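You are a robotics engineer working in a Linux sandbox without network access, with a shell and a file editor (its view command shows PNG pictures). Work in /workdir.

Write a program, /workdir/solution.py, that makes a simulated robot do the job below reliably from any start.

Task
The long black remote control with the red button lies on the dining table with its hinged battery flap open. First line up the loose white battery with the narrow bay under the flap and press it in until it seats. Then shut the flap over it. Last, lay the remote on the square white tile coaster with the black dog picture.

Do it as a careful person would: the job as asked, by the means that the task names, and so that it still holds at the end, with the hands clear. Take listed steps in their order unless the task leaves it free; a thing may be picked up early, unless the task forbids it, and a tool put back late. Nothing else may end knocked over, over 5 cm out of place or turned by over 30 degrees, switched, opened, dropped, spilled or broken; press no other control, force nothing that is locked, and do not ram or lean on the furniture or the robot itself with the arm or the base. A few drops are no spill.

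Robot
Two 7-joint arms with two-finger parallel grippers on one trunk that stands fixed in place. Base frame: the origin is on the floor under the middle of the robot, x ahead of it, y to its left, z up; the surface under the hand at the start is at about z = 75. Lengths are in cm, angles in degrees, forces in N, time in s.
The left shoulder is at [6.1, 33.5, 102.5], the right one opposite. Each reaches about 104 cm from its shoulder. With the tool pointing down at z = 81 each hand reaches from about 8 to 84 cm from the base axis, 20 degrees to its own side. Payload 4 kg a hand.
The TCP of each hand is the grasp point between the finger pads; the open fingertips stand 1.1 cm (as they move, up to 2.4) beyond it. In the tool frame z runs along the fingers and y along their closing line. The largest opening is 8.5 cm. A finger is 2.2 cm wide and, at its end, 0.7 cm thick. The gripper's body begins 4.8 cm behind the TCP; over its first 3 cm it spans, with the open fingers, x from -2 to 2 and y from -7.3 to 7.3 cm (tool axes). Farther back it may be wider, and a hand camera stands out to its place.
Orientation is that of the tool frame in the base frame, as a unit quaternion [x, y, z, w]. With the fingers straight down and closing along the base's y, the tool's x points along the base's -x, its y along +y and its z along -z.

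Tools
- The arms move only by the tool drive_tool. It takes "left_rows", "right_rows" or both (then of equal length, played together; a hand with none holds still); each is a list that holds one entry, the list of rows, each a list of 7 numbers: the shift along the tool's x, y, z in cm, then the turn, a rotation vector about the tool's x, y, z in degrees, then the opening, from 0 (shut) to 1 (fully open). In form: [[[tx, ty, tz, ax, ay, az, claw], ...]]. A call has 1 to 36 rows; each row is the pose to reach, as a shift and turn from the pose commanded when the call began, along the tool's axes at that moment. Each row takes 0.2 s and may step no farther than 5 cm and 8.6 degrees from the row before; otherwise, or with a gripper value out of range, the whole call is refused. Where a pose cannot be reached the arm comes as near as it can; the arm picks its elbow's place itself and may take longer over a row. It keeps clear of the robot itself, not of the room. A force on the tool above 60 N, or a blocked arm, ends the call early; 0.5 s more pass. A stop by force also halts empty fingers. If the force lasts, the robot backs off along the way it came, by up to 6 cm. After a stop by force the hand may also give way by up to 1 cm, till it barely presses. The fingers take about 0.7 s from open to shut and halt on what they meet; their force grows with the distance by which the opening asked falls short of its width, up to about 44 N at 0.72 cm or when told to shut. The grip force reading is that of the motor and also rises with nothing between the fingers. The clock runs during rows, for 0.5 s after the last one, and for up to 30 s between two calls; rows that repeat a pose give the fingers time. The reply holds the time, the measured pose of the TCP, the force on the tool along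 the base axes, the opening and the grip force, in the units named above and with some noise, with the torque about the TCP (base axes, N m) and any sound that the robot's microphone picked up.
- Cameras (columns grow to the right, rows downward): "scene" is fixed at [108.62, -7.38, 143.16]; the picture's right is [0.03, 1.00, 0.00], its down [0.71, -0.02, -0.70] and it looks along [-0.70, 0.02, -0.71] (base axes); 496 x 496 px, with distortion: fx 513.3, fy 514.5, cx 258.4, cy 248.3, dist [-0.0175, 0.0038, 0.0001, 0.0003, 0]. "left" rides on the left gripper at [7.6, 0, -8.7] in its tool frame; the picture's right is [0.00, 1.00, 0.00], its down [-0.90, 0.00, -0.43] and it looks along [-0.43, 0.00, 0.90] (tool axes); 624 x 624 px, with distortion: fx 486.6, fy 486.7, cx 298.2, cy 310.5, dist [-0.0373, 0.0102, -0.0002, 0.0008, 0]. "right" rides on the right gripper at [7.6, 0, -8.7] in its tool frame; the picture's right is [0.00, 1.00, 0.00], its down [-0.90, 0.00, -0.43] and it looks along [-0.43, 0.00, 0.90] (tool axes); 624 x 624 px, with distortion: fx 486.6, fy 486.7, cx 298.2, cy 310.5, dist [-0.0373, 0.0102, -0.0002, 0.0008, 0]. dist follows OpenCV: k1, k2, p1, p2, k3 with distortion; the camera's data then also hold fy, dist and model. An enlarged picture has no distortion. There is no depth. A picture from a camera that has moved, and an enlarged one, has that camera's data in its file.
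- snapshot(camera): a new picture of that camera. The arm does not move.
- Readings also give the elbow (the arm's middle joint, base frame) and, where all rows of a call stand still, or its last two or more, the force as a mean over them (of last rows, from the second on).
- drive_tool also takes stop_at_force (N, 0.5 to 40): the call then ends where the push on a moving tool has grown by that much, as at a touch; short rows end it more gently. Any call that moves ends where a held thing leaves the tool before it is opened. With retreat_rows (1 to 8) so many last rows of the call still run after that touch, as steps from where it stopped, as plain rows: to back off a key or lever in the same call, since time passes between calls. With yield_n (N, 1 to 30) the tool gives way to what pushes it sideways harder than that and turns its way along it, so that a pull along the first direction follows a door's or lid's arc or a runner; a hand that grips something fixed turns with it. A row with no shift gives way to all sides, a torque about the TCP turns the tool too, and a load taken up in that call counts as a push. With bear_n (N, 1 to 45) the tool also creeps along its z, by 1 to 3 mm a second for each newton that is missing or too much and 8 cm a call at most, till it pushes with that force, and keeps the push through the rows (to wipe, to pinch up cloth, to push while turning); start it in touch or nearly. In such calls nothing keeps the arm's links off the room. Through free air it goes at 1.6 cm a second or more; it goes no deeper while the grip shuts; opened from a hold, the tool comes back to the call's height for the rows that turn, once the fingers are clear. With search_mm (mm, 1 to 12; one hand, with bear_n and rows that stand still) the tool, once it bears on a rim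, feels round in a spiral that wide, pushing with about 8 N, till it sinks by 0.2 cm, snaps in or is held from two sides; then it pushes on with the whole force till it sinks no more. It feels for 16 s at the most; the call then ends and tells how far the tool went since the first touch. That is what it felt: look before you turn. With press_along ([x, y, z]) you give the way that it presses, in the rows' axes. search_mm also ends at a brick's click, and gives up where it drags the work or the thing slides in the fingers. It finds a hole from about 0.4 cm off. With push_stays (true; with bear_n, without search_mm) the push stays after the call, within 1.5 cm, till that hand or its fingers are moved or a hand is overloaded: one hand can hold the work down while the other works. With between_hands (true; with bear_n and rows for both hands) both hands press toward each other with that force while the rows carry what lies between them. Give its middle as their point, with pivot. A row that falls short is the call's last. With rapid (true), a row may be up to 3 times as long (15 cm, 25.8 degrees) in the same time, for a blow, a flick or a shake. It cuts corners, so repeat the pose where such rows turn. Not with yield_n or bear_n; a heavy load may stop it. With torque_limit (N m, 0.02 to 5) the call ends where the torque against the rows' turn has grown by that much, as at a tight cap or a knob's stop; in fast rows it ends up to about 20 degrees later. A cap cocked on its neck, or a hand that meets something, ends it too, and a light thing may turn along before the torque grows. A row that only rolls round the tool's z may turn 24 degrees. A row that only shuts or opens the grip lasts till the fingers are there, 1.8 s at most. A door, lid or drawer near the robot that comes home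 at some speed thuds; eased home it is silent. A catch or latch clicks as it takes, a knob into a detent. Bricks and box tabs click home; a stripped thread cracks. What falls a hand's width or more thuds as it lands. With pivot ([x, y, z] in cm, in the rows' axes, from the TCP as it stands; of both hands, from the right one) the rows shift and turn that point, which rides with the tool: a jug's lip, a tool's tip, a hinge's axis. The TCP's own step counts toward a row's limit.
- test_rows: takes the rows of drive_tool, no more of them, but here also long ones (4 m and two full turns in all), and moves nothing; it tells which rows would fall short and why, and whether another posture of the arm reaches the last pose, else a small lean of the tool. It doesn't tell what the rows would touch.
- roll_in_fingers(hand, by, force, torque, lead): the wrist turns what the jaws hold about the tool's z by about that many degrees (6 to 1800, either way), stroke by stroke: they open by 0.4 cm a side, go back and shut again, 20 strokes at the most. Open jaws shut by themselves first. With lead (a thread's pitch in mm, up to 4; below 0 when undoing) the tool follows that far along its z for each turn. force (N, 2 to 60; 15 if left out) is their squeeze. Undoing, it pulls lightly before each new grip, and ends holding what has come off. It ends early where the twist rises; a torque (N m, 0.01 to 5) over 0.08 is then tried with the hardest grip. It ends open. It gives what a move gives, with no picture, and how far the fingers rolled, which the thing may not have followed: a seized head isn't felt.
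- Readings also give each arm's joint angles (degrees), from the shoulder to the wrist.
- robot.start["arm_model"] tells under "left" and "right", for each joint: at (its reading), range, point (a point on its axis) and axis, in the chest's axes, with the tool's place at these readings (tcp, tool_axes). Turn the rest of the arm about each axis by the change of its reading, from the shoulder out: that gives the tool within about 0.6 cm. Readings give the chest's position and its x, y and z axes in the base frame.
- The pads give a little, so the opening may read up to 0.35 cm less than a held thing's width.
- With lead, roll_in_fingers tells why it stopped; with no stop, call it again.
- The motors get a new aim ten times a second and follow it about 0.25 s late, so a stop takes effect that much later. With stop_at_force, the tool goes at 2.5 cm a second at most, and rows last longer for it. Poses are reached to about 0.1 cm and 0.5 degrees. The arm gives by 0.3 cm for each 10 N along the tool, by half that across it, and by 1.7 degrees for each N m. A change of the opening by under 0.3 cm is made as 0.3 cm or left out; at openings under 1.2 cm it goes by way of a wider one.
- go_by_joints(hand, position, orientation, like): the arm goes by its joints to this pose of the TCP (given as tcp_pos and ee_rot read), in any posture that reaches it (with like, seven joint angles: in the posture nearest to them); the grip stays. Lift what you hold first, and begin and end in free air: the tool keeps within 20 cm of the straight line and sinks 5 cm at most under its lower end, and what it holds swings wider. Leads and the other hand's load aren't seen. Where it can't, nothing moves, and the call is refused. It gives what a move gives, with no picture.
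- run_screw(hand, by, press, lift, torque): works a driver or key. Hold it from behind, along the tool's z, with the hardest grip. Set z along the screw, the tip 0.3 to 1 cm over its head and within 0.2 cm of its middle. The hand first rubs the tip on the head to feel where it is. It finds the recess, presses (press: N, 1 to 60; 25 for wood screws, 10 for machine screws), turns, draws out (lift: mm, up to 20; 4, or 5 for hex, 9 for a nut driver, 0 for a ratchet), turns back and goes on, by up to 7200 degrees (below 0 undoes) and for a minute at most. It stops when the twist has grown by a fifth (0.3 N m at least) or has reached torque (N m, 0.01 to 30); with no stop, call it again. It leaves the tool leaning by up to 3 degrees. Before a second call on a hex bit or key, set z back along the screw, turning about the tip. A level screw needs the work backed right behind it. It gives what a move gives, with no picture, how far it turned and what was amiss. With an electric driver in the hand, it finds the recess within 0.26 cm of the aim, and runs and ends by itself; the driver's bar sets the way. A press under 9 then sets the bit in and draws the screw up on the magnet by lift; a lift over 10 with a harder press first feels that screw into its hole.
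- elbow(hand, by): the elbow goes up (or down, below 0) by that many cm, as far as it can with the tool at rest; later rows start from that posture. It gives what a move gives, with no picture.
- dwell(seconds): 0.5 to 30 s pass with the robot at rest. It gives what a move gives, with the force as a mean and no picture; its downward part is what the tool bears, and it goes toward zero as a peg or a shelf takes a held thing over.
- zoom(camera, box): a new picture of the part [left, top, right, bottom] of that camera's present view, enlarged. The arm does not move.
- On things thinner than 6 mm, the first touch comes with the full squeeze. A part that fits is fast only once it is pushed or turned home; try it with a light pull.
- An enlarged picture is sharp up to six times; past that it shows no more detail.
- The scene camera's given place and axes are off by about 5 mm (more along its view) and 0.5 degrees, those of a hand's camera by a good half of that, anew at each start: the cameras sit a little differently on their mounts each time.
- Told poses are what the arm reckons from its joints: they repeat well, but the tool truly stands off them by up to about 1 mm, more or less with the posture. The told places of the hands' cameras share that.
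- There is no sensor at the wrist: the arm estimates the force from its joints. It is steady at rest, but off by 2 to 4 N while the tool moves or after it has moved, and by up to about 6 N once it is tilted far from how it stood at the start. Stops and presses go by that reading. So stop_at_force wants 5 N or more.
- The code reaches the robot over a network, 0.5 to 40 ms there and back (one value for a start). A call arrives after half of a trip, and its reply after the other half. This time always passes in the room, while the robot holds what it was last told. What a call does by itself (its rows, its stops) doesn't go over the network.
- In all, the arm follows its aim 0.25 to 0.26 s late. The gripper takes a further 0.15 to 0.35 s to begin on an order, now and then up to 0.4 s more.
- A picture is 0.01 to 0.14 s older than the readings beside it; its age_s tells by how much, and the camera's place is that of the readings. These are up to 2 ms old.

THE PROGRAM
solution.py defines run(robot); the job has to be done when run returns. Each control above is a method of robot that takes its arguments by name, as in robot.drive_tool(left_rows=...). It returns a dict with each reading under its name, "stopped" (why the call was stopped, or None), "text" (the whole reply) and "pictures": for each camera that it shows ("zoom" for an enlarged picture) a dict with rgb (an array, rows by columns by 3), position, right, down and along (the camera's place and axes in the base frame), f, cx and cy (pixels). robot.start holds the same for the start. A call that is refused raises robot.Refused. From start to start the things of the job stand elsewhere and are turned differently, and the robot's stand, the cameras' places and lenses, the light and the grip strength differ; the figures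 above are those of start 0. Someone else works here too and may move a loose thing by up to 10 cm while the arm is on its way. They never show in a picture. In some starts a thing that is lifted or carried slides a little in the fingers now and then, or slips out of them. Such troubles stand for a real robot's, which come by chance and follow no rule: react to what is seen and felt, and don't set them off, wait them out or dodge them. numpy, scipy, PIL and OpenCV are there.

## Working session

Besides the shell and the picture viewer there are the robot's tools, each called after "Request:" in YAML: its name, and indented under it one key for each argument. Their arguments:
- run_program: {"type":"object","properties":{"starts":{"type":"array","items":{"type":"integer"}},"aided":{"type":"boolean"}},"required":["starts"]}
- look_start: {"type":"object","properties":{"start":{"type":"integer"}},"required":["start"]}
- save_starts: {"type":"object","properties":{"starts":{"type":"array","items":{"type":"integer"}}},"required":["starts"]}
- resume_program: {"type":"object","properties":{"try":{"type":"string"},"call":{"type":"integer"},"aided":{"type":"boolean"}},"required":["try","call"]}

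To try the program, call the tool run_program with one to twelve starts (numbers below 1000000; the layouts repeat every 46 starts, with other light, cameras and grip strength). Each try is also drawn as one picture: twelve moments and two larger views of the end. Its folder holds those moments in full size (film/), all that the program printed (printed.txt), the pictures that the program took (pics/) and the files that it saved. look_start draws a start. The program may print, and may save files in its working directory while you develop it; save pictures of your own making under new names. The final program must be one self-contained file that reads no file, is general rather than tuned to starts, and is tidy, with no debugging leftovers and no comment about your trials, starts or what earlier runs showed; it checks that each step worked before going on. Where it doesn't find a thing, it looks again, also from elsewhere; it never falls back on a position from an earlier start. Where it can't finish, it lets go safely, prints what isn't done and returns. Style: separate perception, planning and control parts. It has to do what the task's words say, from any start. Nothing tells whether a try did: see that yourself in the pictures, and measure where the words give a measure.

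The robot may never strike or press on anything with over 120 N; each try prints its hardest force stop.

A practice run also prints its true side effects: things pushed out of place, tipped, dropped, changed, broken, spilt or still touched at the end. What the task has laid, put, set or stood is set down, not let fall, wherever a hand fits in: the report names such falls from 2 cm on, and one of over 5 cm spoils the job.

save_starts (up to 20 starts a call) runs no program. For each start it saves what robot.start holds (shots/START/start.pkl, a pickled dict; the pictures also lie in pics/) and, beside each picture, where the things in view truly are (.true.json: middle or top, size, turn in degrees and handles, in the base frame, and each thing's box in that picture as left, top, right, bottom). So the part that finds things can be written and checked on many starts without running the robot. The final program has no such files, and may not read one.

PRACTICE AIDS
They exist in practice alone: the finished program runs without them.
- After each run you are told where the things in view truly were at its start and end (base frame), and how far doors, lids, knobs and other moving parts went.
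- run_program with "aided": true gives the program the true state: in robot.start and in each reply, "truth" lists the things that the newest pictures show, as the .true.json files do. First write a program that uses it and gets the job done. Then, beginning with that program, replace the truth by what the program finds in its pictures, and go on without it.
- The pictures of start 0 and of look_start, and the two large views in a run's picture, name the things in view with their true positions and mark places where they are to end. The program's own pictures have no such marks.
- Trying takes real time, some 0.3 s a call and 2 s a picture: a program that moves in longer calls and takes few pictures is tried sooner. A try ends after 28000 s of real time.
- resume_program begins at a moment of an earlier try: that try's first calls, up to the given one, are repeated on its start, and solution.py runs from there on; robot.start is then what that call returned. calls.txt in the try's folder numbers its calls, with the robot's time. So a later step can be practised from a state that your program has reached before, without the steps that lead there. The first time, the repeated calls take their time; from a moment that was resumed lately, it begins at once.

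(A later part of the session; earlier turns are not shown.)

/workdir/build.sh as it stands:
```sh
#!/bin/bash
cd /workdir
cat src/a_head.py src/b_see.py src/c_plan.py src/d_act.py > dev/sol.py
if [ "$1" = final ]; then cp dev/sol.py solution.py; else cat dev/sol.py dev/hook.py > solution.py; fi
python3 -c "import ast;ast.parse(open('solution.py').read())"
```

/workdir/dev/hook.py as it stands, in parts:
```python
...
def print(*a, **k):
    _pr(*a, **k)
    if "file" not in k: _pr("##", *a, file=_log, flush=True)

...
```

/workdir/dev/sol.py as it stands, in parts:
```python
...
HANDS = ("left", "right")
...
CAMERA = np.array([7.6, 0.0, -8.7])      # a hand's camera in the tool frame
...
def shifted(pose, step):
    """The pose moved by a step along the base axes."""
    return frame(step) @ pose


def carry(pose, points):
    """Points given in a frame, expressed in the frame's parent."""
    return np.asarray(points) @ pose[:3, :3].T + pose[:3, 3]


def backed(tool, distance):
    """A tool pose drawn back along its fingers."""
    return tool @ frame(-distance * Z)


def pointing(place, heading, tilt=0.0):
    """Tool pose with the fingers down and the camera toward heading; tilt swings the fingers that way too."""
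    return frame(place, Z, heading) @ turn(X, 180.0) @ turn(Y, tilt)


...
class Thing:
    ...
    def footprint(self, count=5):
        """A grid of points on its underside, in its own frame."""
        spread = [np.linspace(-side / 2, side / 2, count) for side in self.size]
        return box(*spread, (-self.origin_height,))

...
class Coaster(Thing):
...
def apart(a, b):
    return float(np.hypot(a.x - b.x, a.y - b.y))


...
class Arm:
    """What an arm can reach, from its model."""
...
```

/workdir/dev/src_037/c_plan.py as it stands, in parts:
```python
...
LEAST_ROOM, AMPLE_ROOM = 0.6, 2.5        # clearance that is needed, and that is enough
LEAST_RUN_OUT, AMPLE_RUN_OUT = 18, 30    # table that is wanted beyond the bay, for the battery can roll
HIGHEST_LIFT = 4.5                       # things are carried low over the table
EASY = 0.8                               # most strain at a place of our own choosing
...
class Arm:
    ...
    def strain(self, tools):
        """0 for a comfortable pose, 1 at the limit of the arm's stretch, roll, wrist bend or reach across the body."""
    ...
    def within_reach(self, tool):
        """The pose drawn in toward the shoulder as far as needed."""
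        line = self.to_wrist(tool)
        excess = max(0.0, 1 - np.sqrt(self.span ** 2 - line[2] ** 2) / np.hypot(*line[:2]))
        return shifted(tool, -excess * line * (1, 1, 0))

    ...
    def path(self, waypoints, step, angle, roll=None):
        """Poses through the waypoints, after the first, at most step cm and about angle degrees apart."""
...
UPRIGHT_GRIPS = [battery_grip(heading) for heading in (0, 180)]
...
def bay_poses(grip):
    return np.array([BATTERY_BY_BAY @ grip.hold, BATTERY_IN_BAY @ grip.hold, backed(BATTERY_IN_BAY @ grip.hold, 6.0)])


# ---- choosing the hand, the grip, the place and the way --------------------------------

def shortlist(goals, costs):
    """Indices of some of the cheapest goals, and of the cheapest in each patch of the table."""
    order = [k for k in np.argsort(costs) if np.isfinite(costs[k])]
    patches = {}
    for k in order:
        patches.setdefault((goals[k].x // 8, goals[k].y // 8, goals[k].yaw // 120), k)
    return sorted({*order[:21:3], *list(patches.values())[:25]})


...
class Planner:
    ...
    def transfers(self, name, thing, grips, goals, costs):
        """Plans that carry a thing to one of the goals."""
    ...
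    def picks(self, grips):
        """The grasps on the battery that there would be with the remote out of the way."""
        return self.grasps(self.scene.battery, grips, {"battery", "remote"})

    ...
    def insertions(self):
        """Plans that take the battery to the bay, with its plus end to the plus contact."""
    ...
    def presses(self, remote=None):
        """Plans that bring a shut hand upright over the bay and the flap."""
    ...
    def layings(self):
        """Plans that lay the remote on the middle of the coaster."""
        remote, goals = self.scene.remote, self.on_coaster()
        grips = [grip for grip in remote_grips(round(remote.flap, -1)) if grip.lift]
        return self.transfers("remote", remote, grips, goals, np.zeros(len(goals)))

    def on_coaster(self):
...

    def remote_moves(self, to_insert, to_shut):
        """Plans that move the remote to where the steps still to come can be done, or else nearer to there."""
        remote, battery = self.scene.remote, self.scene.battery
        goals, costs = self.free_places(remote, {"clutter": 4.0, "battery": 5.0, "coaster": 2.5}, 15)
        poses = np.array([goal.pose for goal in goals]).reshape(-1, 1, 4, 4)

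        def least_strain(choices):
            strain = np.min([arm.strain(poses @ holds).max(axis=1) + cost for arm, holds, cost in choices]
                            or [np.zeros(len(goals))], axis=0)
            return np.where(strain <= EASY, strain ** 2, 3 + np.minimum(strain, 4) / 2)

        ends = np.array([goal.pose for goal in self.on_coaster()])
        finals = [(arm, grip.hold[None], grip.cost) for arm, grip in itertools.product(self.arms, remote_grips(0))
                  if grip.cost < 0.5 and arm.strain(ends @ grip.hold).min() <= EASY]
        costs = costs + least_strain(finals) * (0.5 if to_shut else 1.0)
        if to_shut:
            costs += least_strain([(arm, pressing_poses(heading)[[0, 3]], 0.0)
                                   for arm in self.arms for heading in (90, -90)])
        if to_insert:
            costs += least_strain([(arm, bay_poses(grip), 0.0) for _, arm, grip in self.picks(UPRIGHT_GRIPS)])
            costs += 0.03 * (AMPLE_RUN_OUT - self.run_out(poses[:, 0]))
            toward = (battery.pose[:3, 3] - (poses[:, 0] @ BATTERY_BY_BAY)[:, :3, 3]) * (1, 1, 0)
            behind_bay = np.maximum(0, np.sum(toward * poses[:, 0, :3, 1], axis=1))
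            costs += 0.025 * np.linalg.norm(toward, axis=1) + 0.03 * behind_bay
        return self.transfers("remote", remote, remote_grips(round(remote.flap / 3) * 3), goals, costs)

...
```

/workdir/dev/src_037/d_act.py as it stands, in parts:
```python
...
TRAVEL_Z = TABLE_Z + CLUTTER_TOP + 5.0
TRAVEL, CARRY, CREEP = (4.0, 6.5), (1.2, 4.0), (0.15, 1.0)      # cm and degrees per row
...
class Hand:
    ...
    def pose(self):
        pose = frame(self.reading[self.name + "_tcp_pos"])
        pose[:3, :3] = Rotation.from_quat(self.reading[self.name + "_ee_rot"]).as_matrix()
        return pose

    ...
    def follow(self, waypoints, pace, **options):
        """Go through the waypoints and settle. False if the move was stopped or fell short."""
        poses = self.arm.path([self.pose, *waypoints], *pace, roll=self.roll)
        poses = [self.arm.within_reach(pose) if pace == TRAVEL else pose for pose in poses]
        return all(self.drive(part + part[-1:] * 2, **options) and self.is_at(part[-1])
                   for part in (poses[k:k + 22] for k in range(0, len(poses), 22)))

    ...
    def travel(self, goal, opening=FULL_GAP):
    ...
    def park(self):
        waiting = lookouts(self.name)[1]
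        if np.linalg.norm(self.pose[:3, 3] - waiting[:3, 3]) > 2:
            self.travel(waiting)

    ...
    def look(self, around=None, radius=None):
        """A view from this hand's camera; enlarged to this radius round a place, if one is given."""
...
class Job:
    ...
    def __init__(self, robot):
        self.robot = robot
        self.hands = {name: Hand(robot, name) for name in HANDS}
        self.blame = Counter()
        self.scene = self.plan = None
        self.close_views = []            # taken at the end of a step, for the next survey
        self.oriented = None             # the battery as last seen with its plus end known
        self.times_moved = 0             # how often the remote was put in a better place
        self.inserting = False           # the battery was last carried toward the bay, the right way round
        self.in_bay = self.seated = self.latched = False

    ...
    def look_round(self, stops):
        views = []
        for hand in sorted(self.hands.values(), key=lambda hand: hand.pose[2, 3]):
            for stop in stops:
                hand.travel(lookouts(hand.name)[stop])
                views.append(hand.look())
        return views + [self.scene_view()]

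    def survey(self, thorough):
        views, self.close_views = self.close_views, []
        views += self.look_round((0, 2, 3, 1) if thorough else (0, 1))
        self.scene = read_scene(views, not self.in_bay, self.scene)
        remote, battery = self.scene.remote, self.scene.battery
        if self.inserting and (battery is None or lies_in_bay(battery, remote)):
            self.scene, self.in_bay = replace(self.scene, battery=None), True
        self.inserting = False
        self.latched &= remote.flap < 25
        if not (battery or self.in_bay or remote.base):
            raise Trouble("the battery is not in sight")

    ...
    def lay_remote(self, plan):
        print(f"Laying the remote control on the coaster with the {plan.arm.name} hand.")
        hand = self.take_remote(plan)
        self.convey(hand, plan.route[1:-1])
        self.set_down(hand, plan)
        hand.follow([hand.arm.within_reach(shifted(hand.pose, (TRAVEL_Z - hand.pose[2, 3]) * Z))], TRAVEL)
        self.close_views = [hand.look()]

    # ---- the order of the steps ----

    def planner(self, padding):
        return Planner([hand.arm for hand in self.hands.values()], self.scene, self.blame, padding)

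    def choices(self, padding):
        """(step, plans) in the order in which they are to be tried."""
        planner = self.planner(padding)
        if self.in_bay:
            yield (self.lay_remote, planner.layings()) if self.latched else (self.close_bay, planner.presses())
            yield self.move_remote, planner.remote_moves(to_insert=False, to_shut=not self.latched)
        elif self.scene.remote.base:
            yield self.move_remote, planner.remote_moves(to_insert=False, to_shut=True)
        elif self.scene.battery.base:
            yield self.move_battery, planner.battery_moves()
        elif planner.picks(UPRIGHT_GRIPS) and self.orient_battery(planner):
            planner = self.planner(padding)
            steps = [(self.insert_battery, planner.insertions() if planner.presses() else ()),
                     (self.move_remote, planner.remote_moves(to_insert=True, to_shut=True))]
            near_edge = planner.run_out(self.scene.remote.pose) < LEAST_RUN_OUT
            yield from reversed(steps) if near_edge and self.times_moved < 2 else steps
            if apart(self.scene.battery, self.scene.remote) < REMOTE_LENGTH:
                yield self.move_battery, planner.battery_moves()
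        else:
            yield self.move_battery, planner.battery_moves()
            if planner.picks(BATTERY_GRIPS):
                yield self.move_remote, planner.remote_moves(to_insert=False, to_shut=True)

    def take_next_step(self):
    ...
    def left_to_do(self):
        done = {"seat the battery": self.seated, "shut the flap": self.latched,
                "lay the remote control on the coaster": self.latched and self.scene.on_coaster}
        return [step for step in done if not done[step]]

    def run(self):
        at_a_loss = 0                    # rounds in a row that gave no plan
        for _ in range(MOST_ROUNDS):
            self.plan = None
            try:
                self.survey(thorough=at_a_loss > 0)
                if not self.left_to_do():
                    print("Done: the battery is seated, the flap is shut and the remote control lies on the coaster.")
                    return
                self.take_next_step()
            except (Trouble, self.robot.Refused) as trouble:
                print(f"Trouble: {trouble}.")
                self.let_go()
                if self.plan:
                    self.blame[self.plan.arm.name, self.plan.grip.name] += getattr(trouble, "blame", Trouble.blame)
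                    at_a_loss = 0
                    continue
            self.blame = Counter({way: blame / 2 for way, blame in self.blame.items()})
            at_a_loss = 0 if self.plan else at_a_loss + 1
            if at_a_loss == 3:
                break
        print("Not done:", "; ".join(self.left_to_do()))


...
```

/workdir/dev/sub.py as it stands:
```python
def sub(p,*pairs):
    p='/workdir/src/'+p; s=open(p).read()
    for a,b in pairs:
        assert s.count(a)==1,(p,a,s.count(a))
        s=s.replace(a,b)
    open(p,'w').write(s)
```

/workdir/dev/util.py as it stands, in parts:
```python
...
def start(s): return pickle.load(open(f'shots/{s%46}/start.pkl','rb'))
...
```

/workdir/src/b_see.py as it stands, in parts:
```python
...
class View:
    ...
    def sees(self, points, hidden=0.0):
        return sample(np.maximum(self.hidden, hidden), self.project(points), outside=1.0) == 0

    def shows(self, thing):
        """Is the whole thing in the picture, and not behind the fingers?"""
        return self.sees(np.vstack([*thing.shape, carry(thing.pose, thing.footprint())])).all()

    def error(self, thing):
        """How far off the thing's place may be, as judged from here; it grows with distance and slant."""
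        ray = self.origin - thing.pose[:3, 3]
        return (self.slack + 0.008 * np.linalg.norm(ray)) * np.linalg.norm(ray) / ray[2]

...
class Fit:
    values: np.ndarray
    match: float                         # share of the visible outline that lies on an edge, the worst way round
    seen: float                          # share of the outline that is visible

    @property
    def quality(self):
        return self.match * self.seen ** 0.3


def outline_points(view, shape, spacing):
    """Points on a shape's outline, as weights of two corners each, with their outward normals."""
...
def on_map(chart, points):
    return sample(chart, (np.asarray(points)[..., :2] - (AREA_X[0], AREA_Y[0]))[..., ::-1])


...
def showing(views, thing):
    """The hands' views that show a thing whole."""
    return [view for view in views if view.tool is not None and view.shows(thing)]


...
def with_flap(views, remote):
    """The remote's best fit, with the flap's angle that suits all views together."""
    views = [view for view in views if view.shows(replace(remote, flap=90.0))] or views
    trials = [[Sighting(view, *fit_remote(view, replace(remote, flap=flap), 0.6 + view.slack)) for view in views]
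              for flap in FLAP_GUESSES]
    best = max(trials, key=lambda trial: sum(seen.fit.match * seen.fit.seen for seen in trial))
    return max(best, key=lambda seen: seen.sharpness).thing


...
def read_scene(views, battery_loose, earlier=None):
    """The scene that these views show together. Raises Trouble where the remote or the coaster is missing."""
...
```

```bash
cd /workdir && cat > /tmp/e2.py <<'EOF'
import sys; sys.path.insert(0,'/workdir/dev')
from sub import sub
sub('b_see.py',
('''        """Is the whole thing in the picture, and not behind the fingers?"""
        return self.sees(np.vstack([*thing.shape, carry(thing.pose, thing.footprint())])).all()
''','''        """Is the thing in the picture, with no more than a corner of it cut off or behind the fingers?"""
        return self.sees(np.vstack([*thing.shape, carry(thing.pose, thing.footprint())])).mean() > 0.88
'''),
('''    views = [view for view in views if view.shows(replace(remote, flap=90.0))] or views
''',''),
('''    """The hands' views that show a thing whole."""
''',''),
)
sub('c_plan.py',
('LEAST_RUN_OUT, AMPLE_RUN_OUT = 18, 30 ','LEAST_RUN_OUT, AMPLE_RUN_OUT = 18, 45 '),
('''# ---- choosing the hand, the grip, the place and the way --------------------------------
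''','''# ---- choosing the hand, the grip, the place and the way --------------------------------

def viewpoints(arm, thing):
    """Tool poses from which the arm's camera looks down on a thing, the easiest first."""
    place = thing.pose[:3, 3]
    azimuth = arm.azimuth(pointing(place, 0))
    tools = [backed(pointing(place, azimuth + swing, tilt), 28.0) for swing in (0, 45, -45) for tilt in (15, 30, 0)]
    return sorted((tool for tool in tools if arm.strain(tool) <= EASY), key=arm.strain)

'''),
('''        return self.transfers("remote", remote, grips, goals, np.zeros(len(goals)))
''','''        overhang = [np.mean(on_map(self.scene.inland, carry(goal.pose, goal.footprint())) < 0) for goal in goals]
        return self.transfers("remote", remote, grips, goals, 1.5 * np.array(overhang))
'''),
('''    def remote_moves(self, to_insert, to_shut):
        """Plans that move the remote to where the steps still to come can be done, or else nearer to there."""
''','''    def remote_moves(self, to_insert, to_shut, inward=False):
        """Plans that move the remote to where the steps still to come can be done, or else nearer to there.

        With inward, only places count that suit the bay and have plenty of table beyond it.
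        """
'''),
('''            costs += least_strain([(arm, bay_poses(grip), 0.0) for _, arm, grip in self.picks(UPRIGHT_GRIPS)])
            costs += 0.03 * (AMPLE_RUN_OUT - self.run_out(poses[:, 0]))
''','''            at_bay = least_strain([(arm, bay_poses(grip), 0.0) for _, arm, grip in self.picks(UPRIGHT_GRIPS)])
            run_out = self.run_out(poses[:, 0])
            costs += at_bay + 0.025 * (AMPLE_RUN_OUT - run_out)
            if inward:
                costs[(at_bay > 1) | (run_out < LEAST_RUN_OUT + 6)] = np.inf
'''),
)
sub('d_act.py',
('''        self.close_views = []            # taken at the end of a step, for the next survey
''',''),
('''    def survey(self, thorough):
        views, self.close_views = self.close_views, []
        views += self.look_round((0, 2, 3, 1) if thorough else (0, 1))
        self.scene = read_scene(views, not self.in_bay, self.scene)
''','''    def look_closely(self, thing, views, wanted):
        """Further views of a thing, till so many show it whole and sharp, from places well apart."""
        hand, further = self.hands["left" if thing.y > 0 else "right"], []
        for tool in viewpoints(hand.arm, thing):
            cameras = [view.origin for view in showing(views + further, thing) if view.error(thing) < 1.25]
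            if len(cameras) < wanted and all(np.linalg.norm(carry(tool, CAMERA) - place) > 12 for place in cameras):
                with suppress(Trouble):
                    hand.travel(tool)
                    further.append(hand.look())
        hand.park()
        return further

    def survey(self, thorough):
        views = self.look_round((0, 2, 3, 1) if thorough else (0, 1))
        if self.latched:
            views += self.look_closely(self.scene.coaster, views, 1)
        self.scene = read_scene(views, not self.in_bay, self.scene)
        further = self.look_closely(self.scene.remote, views, 2)
        if further:
            self.scene = read_scene(views + further, not self.in_bay, self.scene)
'''),
('''        self.latched &= remote.flap < 25
''',''),
('''        hand.follow([hand.arm.within_reach(shifted(hand.pose, (TRAVEL_Z - hand.pose[2, 3]) * Z))], TRAVEL)
        self.close_views = [hand.look()]
''',''),
('''    def planner(self, padding):
''','''    @property
    def shut(self):
        return self.latched and self.scene.remote.flap < 25

    def planner(self, padding):
'''),
('''            yield (self.lay_remote, planner.layings()) if self.latched else (self.close_bay, planner.presses())
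            yield self.move_remote, planner.remote_moves(to_insert=False, to_shut=not self.latched)
''','''            yield (self.lay_remote, planner.layings()) if self.shut else (self.close_bay, planner.presses())
            yield self.move_remote, planner.remote_moves(to_insert=False, to_shut=not self.shut)
'''),
('''            steps = [(self.insert_battery, planner.insertions() if planner.presses() else ()),
                     (self.move_remote, planner.remote_moves(to_insert=True, to_shut=True))]
            near_edge = planner.run_out(self.scene.remote.pose) < LEAST_RUN_OUT
            yield from reversed(steps) if near_edge and self.times_moved < 2 else steps
''','''            if planner.run_out(self.scene.remote.pose) < LEAST_RUN_OUT and self.times_moved < 2:
                yield self.move_remote, planner.remote_moves(to_insert=True, to_shut=True, inward=True)
            if planner.presses():
                yield self.insert_battery, planner.insertions()
            yield self.move_remote, planner.remote_moves(to_insert=True, to_shut=True)
'''),
('''        done = {"seat the battery": self.seated, "shut the flap": self.latched,
                "lay the remote control on the coaster": self.latched and self.scene.on_coaster}
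''','''        done = {"seat the battery": self.seated, "shut the flap": self.shut,
                "lay the remote control on the coaster": self.shut and self.scene.on_coaster}
'''),
('''        at_a_loss = 0                    # rounds in a row that gave no plan
''','''        setbacks = at_a_loss = 0         # rounds in a row that went wrong, and that gave no plan
'''),
('''                self.survey(thorough=at_a_loss > 0)
''','''                self.survey(thorough=at_a_loss > 0 or setbacks > 1)
'''),
('''                self.take_next_step()
            except (Trouble, self.robot.Refused) as trouble:
                print(f"Trouble: {trouble}.")
''','''                self.take_next_step()
                setbacks = 0
            except (Trouble, self.robot.Refused) as trouble:
                print(f"Trouble: {trouble}.")
                setbacks += 1
'''),
)
EOF
python3 /tmp/e2.py && ./build.sh && (cd /workdir; PYTHONPATH=dev:$PYTHONPATH timeout 560 python3 dev/t_e.py 037_start114 037_start119 037_start2000 037_start115 > /tmp/o1.txt 2>&1 &  PYTHONPATH=dev:$PYTHONPATH timeout 560 python3 dev/t_e.py 037_start116 037_start117 037_start2012 037_start2026 > /tmp/o2.txt 2>&1; wait); cat /tmp/o1.txt /tmp/o2.txt | cut -c1-190
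```

```text
start114 0 R [0.1, -0.0, 0.0, -0.1] old [0.1, -0.0, 0.0, -0.1] flap 117 118.0 base 0.0 [0.8, 1.2, 0.9] C 0.3 1.7 [] B 0.2 0.2 6s
start114 1 R [0.1, 0.1, 0.0, 0.2] old [0.1, 0.1, 0.0, 0.2] flap 119 118.0 base 0.0 [1.2] C 0.2 1.7 [] B 0.2 0.2 5s
start114 2 R [0.1, 0.0, 0.0, 0.5] old [0.1, 0.0, 0.0, 0.5] flap 122 125.0 base 0.0 [1.2] C 0.3 1.7 [] B None None 3s
start114 3 R [0.2, 0.2, 0.0, 0.4] old [0.2, 0.2, 0.0, 0.4] flap 0 -0.0 base 0.0 [1.3, 0.8, 1.4] C 0.3 1.7 [] B None None 3s
start114 4 R [0.0, 0.4, 0.0, -0.1] old [0.1, 0.5, 0.0, -0.9] flap 0 -0.0 base 0.8 [0.6] C 0.2 0.2 [0.6] B None None 4s
start114 5 R [0.1, 0.5, 0.0, -1.2] old [0.1, 0.5, 0.0, -1.2] flap 1 -0.0 base 0.8 [0.6] C 0.3 0.3 [0.6] B None None 4s
start119 0 R [-0.1, 0.1, 0.0, -0.5] old [-0.1, 0.1, 0.0, -0.5] flap 120 118.0 base 0.0 [0.9, 1.6, 0.9, 1.5] C 0.0 0.0 [0.8, 1.3, 0.8] B 0.5 0.2 6s
start119 1 R [-0.1, 0.4, 0.0, 0.5] old [-0.1, 0.4, 0.0, 0.5] flap 117 118.1 base 0.0 [0.8, 0.8] C 0.1 0.1 [0.8, 0.8, 1.3] B 0.4 0.4 5s
start119 2 R [0.4, 0.3, 0.0, 0.4] old [-0.3, 0.9, -1.0, -0.4] flap 116 118.1 base 0.0 [0.8, 0.8] C 0.1 0.1 [0.8, 0.8, 1.3] B 0.5 0.5 5s
start119 3 R [0.4, 0.2, 0.0, 0.4] old [0.4, 0.2, 0.0, 0.4] flap 116 118.1 base 0.0 [0.8, 0.8] C 0.5 0.5 [0.8, 0.8, 1.3] B 0.4 0.4 5s
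start119 4 R [0.4, 0.2, 0.0, 0.7] old [0.4, 0.2, 0.0, 0.7] flap 116 118.1 base 0.0 [0.8, 0.8] C 0.0 0.0 [0.8, 0.8, 1.3] B None None 3s
start119 5 R [-0.4, 0.1, 0.0, -0.0] old [-0.0, 0.3, -1.0, 1.8] flap 0 -0.0 base 0.0 [0.8, 0.8] C 0.1 0.1 [0.8, 0.8, 1.3] B None None 3s
start119 6 R [0.2, 0.1, 0.0, 0.2] old [0.2, 0.1, 0.0, 0.2] flap 0 -0.0 base 0.8 [0.6, 1.4, 1.3] C 0.2 0.5 [0.6, 0.8, 0.8, 1.3] B None None 4s
start2000 0 R [-0.2, 0.0, 0.0, -0.4] old [-0.2, 0.0, 0.0, -0.4] flap 118 118.0 base 0.0 [0.9, 0.8, 1.2] C 0.2 1.7 [] B 0.2 0.2 6s
start2000 1 R [-0.2, -0.0, 0.0, -0.1] old [-0.2, -0.0, 0.0, -0.1] flap 120 120.4 base 0.0 [0.8, 1.2, 0.9] C 0.2 1.7 [] B 0.2 0.2 6s
start2000 2 R [-0.0, -0.2, 0.0, -0.4] old [-0.0, -0.2, 0.0, -0.4] flap 118 120.5 base 0.0 [1.2] C 0.2 1.7 [] B 0.2 0.2 5s
start2000 3 R [0.0, -0.2, 0.0, -0.3] old [-0.0, -0.2, 0.0, -0.3] flap 118 120.5 base 0.0 [1.2] C 0.2 1.7 [] B 0.5 0.3 6s
start2000 4 R [0.0, -0.2, 0.0, -0.4] old [0.0, -0.2, 0.0, -0.4] flap 118 120.6 base 0.0 [1.2] C 0.2 1.7 [] B 0.3 0.3 5s
start2000 5 R [0.0, -0.2, 0.0, -0.4] old [0.0, -0.2, 0.0, -0.4] flap 118 120.6 base 0.0 [1.2] C 0.2 1.7 [] B 0.3 0.3 5s
start2000 6 R [0.1, -0.2, 0.0, -0.4] old [0.1, -0.2, 0.0, -0.4] flap 118 120.6 base 0.0 [1.2] C 0.2 1.7 [] B 0.3 0.3 5s
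start115 0 R [-0.2, 0.0, 0.0, -0.6] old [-0.2, 0.0, 0.0, -0.6] flap 117 118.0 base 0.0 [0.8, 1.2, 0.9] C 0.1 0.1 [0.7, 1.0] B 0.3 0.3 5s
start115 1 R [-0.1, -0.1, 0.0, -0.2] old [-0.1, -0.1, 0.0, -0.2] flap 119 120.9 base 0.0 [0.7, 1.1] C 0.2 0.2 [0.7, 1.0] B 0.3 0.3 5s
start115 2 R [0.1, -0.2, 0.0, -0.3] old [0.1, -0.2, 0.0, -0.4] flap 119 120.9 base 0.0 [0.7, 1.2, 0.8] C 0.1 0.1 [0.7, 1.0] B 0.4 0.4 5s
start115 3 R [0.1, -0.1, 0.0, -0.1] old [0.1, -0.1, 0.0, -0.1] flap 119 121.2 base 0.0 [0.7, 1.2, 0.8] C 0.2 0.2 [0.7, 0.9] B None None 3s
start115 4 R [0.1, -0.1, 0.0, -0.4] old [0.1, -0.1, 0.0, -0.4] flap 0 -0.0 base 0.0 [0.7, 1.2] C 0.2 0.2 [0.7, 1.0] B None None 3s
start115 5 R [-0.1, -0.1, 0.0, 0.0] old [-0.1, -0.1, 0.0, 0.0] flap 0 -0.0 base 0.8 [0.5, 0.7, 0.9] C 0.1 0.1 [0.6, 0.7, 0.9] B None None 3s
start116 0 R [0.3, 0.1, 0.0, -0.5] old [-0.4, -0.2, 0.0, -0.4] flap 116 118.0 base 0.0 [0.9, 1.7, 0.9, 1.5] C 0.3 0.3 [0.8, 0.7] B 0.2 0.3 5s
start116 1 R [0.1, 0.2, 0.0, -0.2] old [0.1, 0.2, 0.0, -0.2] flap 117 119.3 base 0.0 [0.9, 0.7, 1.1] C 0.3 0.3 [0.7] B 0.2 0.2 5s
start116 2 R [0.1, 0.2, 0.0, -0.2] old [0.1, 0.2, 0.0, -0.2] flap 117 119.3 base 0.0 [0.7, 1.1] C 0.3 0.3 [0.8, 0.7] B 0.3 0.4 5s
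start116 3 R [0.2, 0.2, 0.0, 0.6] old [0.2, 0.2, 0.0, 0.6] flap 123 124.9 base 0.0 [0.7, 1.1] C 0.3 0.3 [0.8, 0.7] B None None 3s
start116 4 R [0.1, 0.2, 0.0, 0.4] old [0.1, 0.3, 0.0, 0.4] flap 0 -0.0 base 0.0 [0.7, 1.1] C 0.3 0.3 [0.7] B None None 3s
start116 5 R [-0.0, 0.3, 0.0, 0.2] old [-0.0, 0.3, 0.0, 0.2] flap 0 -0.0 base 0.8 [0.5, 0.8, 0.7] C 0.2 0.2 [0.6, 0.8, 0.7] B None None 3s
start117 0 R [-0.0, -0.1, 0.0, 0.2] old [-0.0, -0.1, 0.0, 0.2] flap 116 118.0 base 0.0 [0.8, 1.5, 0.8, 1.4] C 0.2 0.2 [] B 0.2 0.2 5s
start117 1 R [0.2, 0.0, 0.0, 0.0] old [0.2, 0.0, 0.0, 0.0] flap 116 118.7 base 0.0 [0.9, 0.8, 1.2] C 0.2 0.2 [] B 0.2 0.8 5s
start117 2 R [0.3, 0.0, 0.0, 0.2] old [0.3, 0.0, 0.0, 0.2] flap 122 124.7 base 0.0 [0.9, 0.8, 1.2] C 0.2 0.2 [] B None None 3s
start117 3 R [0.0, -0.1, 0.0, -0.4] old [0.0, -0.1, 0.0, -0.4] flap 0 -0.0 base 0.0 [0.8, 1.2, 0.9] C 0.2 0.2 [] B None None 3s
start117 4 R [0.3, 0.2, 0.0, -0.4] old [0.3, 0.2, 0.0, -0.4] flap 0 -0.0 base 0.8 [0.5] C 0.1 0.1 [0.5] B None None 4s
start2012 0 R [0.1, -0.1, 0.0, -0.0] old [0.1, -0.1, 0.0, -0.0] flap 118 118.0 base 0.0 [1.1, 2.0, 1.0, 1.6] C 0.2 0.2 [0.7, 0.8] B 0.1 0.1 5s
start2012 1 R [-0.3, 0.0, 0.0, -0.5] old [-0.3, 0.0, 0.0, -0.5] flap 117 118.1 base 0.0 [0.8, 0.8, 1.2] C 0.2 0.3 [0.7, 0.8] B 0.1 0.1 5s
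start2012 2 R [-0.2, -0.0, 0.0, 0.1] old [-0.2, -0.0, 0.0, 0.1] flap 117 118.2 base 0.0 [0.8, 1.2, 0.8] C 0.2 0.2 [0.7, 0.8] B None None 3s
start2012 3 R [-0.2, 0.0, 0.0, -0.4] old [-0.2, 0.0, 0.0, -0.4] flap 0 -0.0 base 0.0 [0.8, 1.2, 0.8] C 0.2 0.2 [0.7, 0.8] B None None 3s
start2012 4 R [-0.2, -0.1, 0.0, 0.4] old [-0.2, -0.1, 0.0, 0.4] flap 1 -0.0 base 0.8 [0.6, 0.7, 0.8] C 0.2 0.2 [0.6, 0.7, 0.8] B None None 3s
start2026 0 R [0.0, 0.1, 0.0, -0.3] old [0.0, 0.1, 0.0, -0.3] flap 117 118.0 base 0.0 [1.0, 1.9, 0.9, 1.5] C 0.1 0.1 [1.4, 1.2] B 0.0 0.1 5s
start2026 1 R [-0.0, 0.2, 0.0, -0.2] old [-0.0, 0.2, 0.0, -0.2] flap 117 118.9 base 0.0 [0.7, 1.0] C 0.0 0.0 [1.2, 1.4] B 0.1 0.1 5s
start2026 2 R [-0.1, 0.2, 0.0, 0.5] old [-0.1, 0.2, 0.0, 0.5] flap 118 119.9 base 0.0 [0.7, 1.0] C 0.1 0.1 [1.2, 1.4] B None None 2s
start2026 3 R [-0.1, 0.2, 0.0, 0.0] old [-0.1, 0.2, 0.0, 0.0] flap 0 -0.0 base 0.0 [0.7, 1.0] C 0.1 0.1 [1.4, 1.2] B None None 2s
start2026 4 R [-0.0, 0.1, 0.0, -0.6] old [-0.0, 0.1, 0.0, -0.6] flap 0 -0.0 base 0.8 [0.6, 1.4, 0.8, 1.2] C 0.1 0.1 [0.6, 1.4, 1.2] B None None 4s
```

```bash
cd /workdir && ./build.sh && awk 'length>120{print FILENAME": "FNR}' dev/sol.py; grep -n "close_views\|best_view" src/*.py; python3 -m pyflakes dev/sol.py 2>/dev/null; cat > /tmp/t.py <<'EOF'
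from util import *
d=start(0)
for h in HANDS:
    arm=Arm(d,h); s=1 if h=='left' else -1
    for x in (50,60,75,90,100):
        print(h,x,[len(viewpoints(arm,Coaster(x,s*y,0))) for y in (0,15,30,45,55)])
EOF
PYTHONPATH=dev:$PYTHONPATH python3 /tmp/t.py
```

```text
left 50 [8, 8, 8, 8, 8]
left 60 [6, 9, 9, 9, 9]
left 75 [4, 6, 6, 6, 6]
left 90 [1, 1, 1, 1, 1]
left 100 [0, 1, 1, 1, 0]
right 50 [8, 8, 8, 8, 8]
right 60 [6, 9, 9, 9, 9]
right 75 [4, 6, 6, 6, 6]
right 90 [1, 1, 1, 1, 1]
right 100 [0, 0, 1, 1, 0]
```

```bash
cd /workdir && python3 - <<'EOF'
import sys; sys.path.insert(0,'/workdir/dev')
from sub import sub
sub('c_plan.py',
('''    tools = [backed(pointing(place, azimuth + swing, tilt), 28.0) for swing in (0, 45, -45) for tilt in (15, 30, 0)]
''','''    tools = [backed(pointing(place, azimuth + swing, tilt), 30.0) for tilt in (15, 30, 0, 45) for swing in (0, 40, -40)]
'''))
EOF
./build.sh && awk 'length>120{print FILENAME": "FNR}' dev/sol.py; PYTHONPATH=dev:$PYTHONPATH python3 /tmp/t.py
```

```text
left 50 [9, 8, 9, 10, 10]
left 60 [7, 10, 11, 11, 11]
left 75 [7, 9, 8, 8, 9]
left 90 [4, 6, 6, 6, 4]
left 100 [1, 4, 4, 4, 1]
right 50 [9, 8, 9, 10, 10]
right 60 [7, 10, 11, 11, 11]
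right 75 [7, 9, 8, 8, 9]
right 90 [4, 4, 6, 6, 4]
right 100 [1, 2, 4, 4, 1]
```

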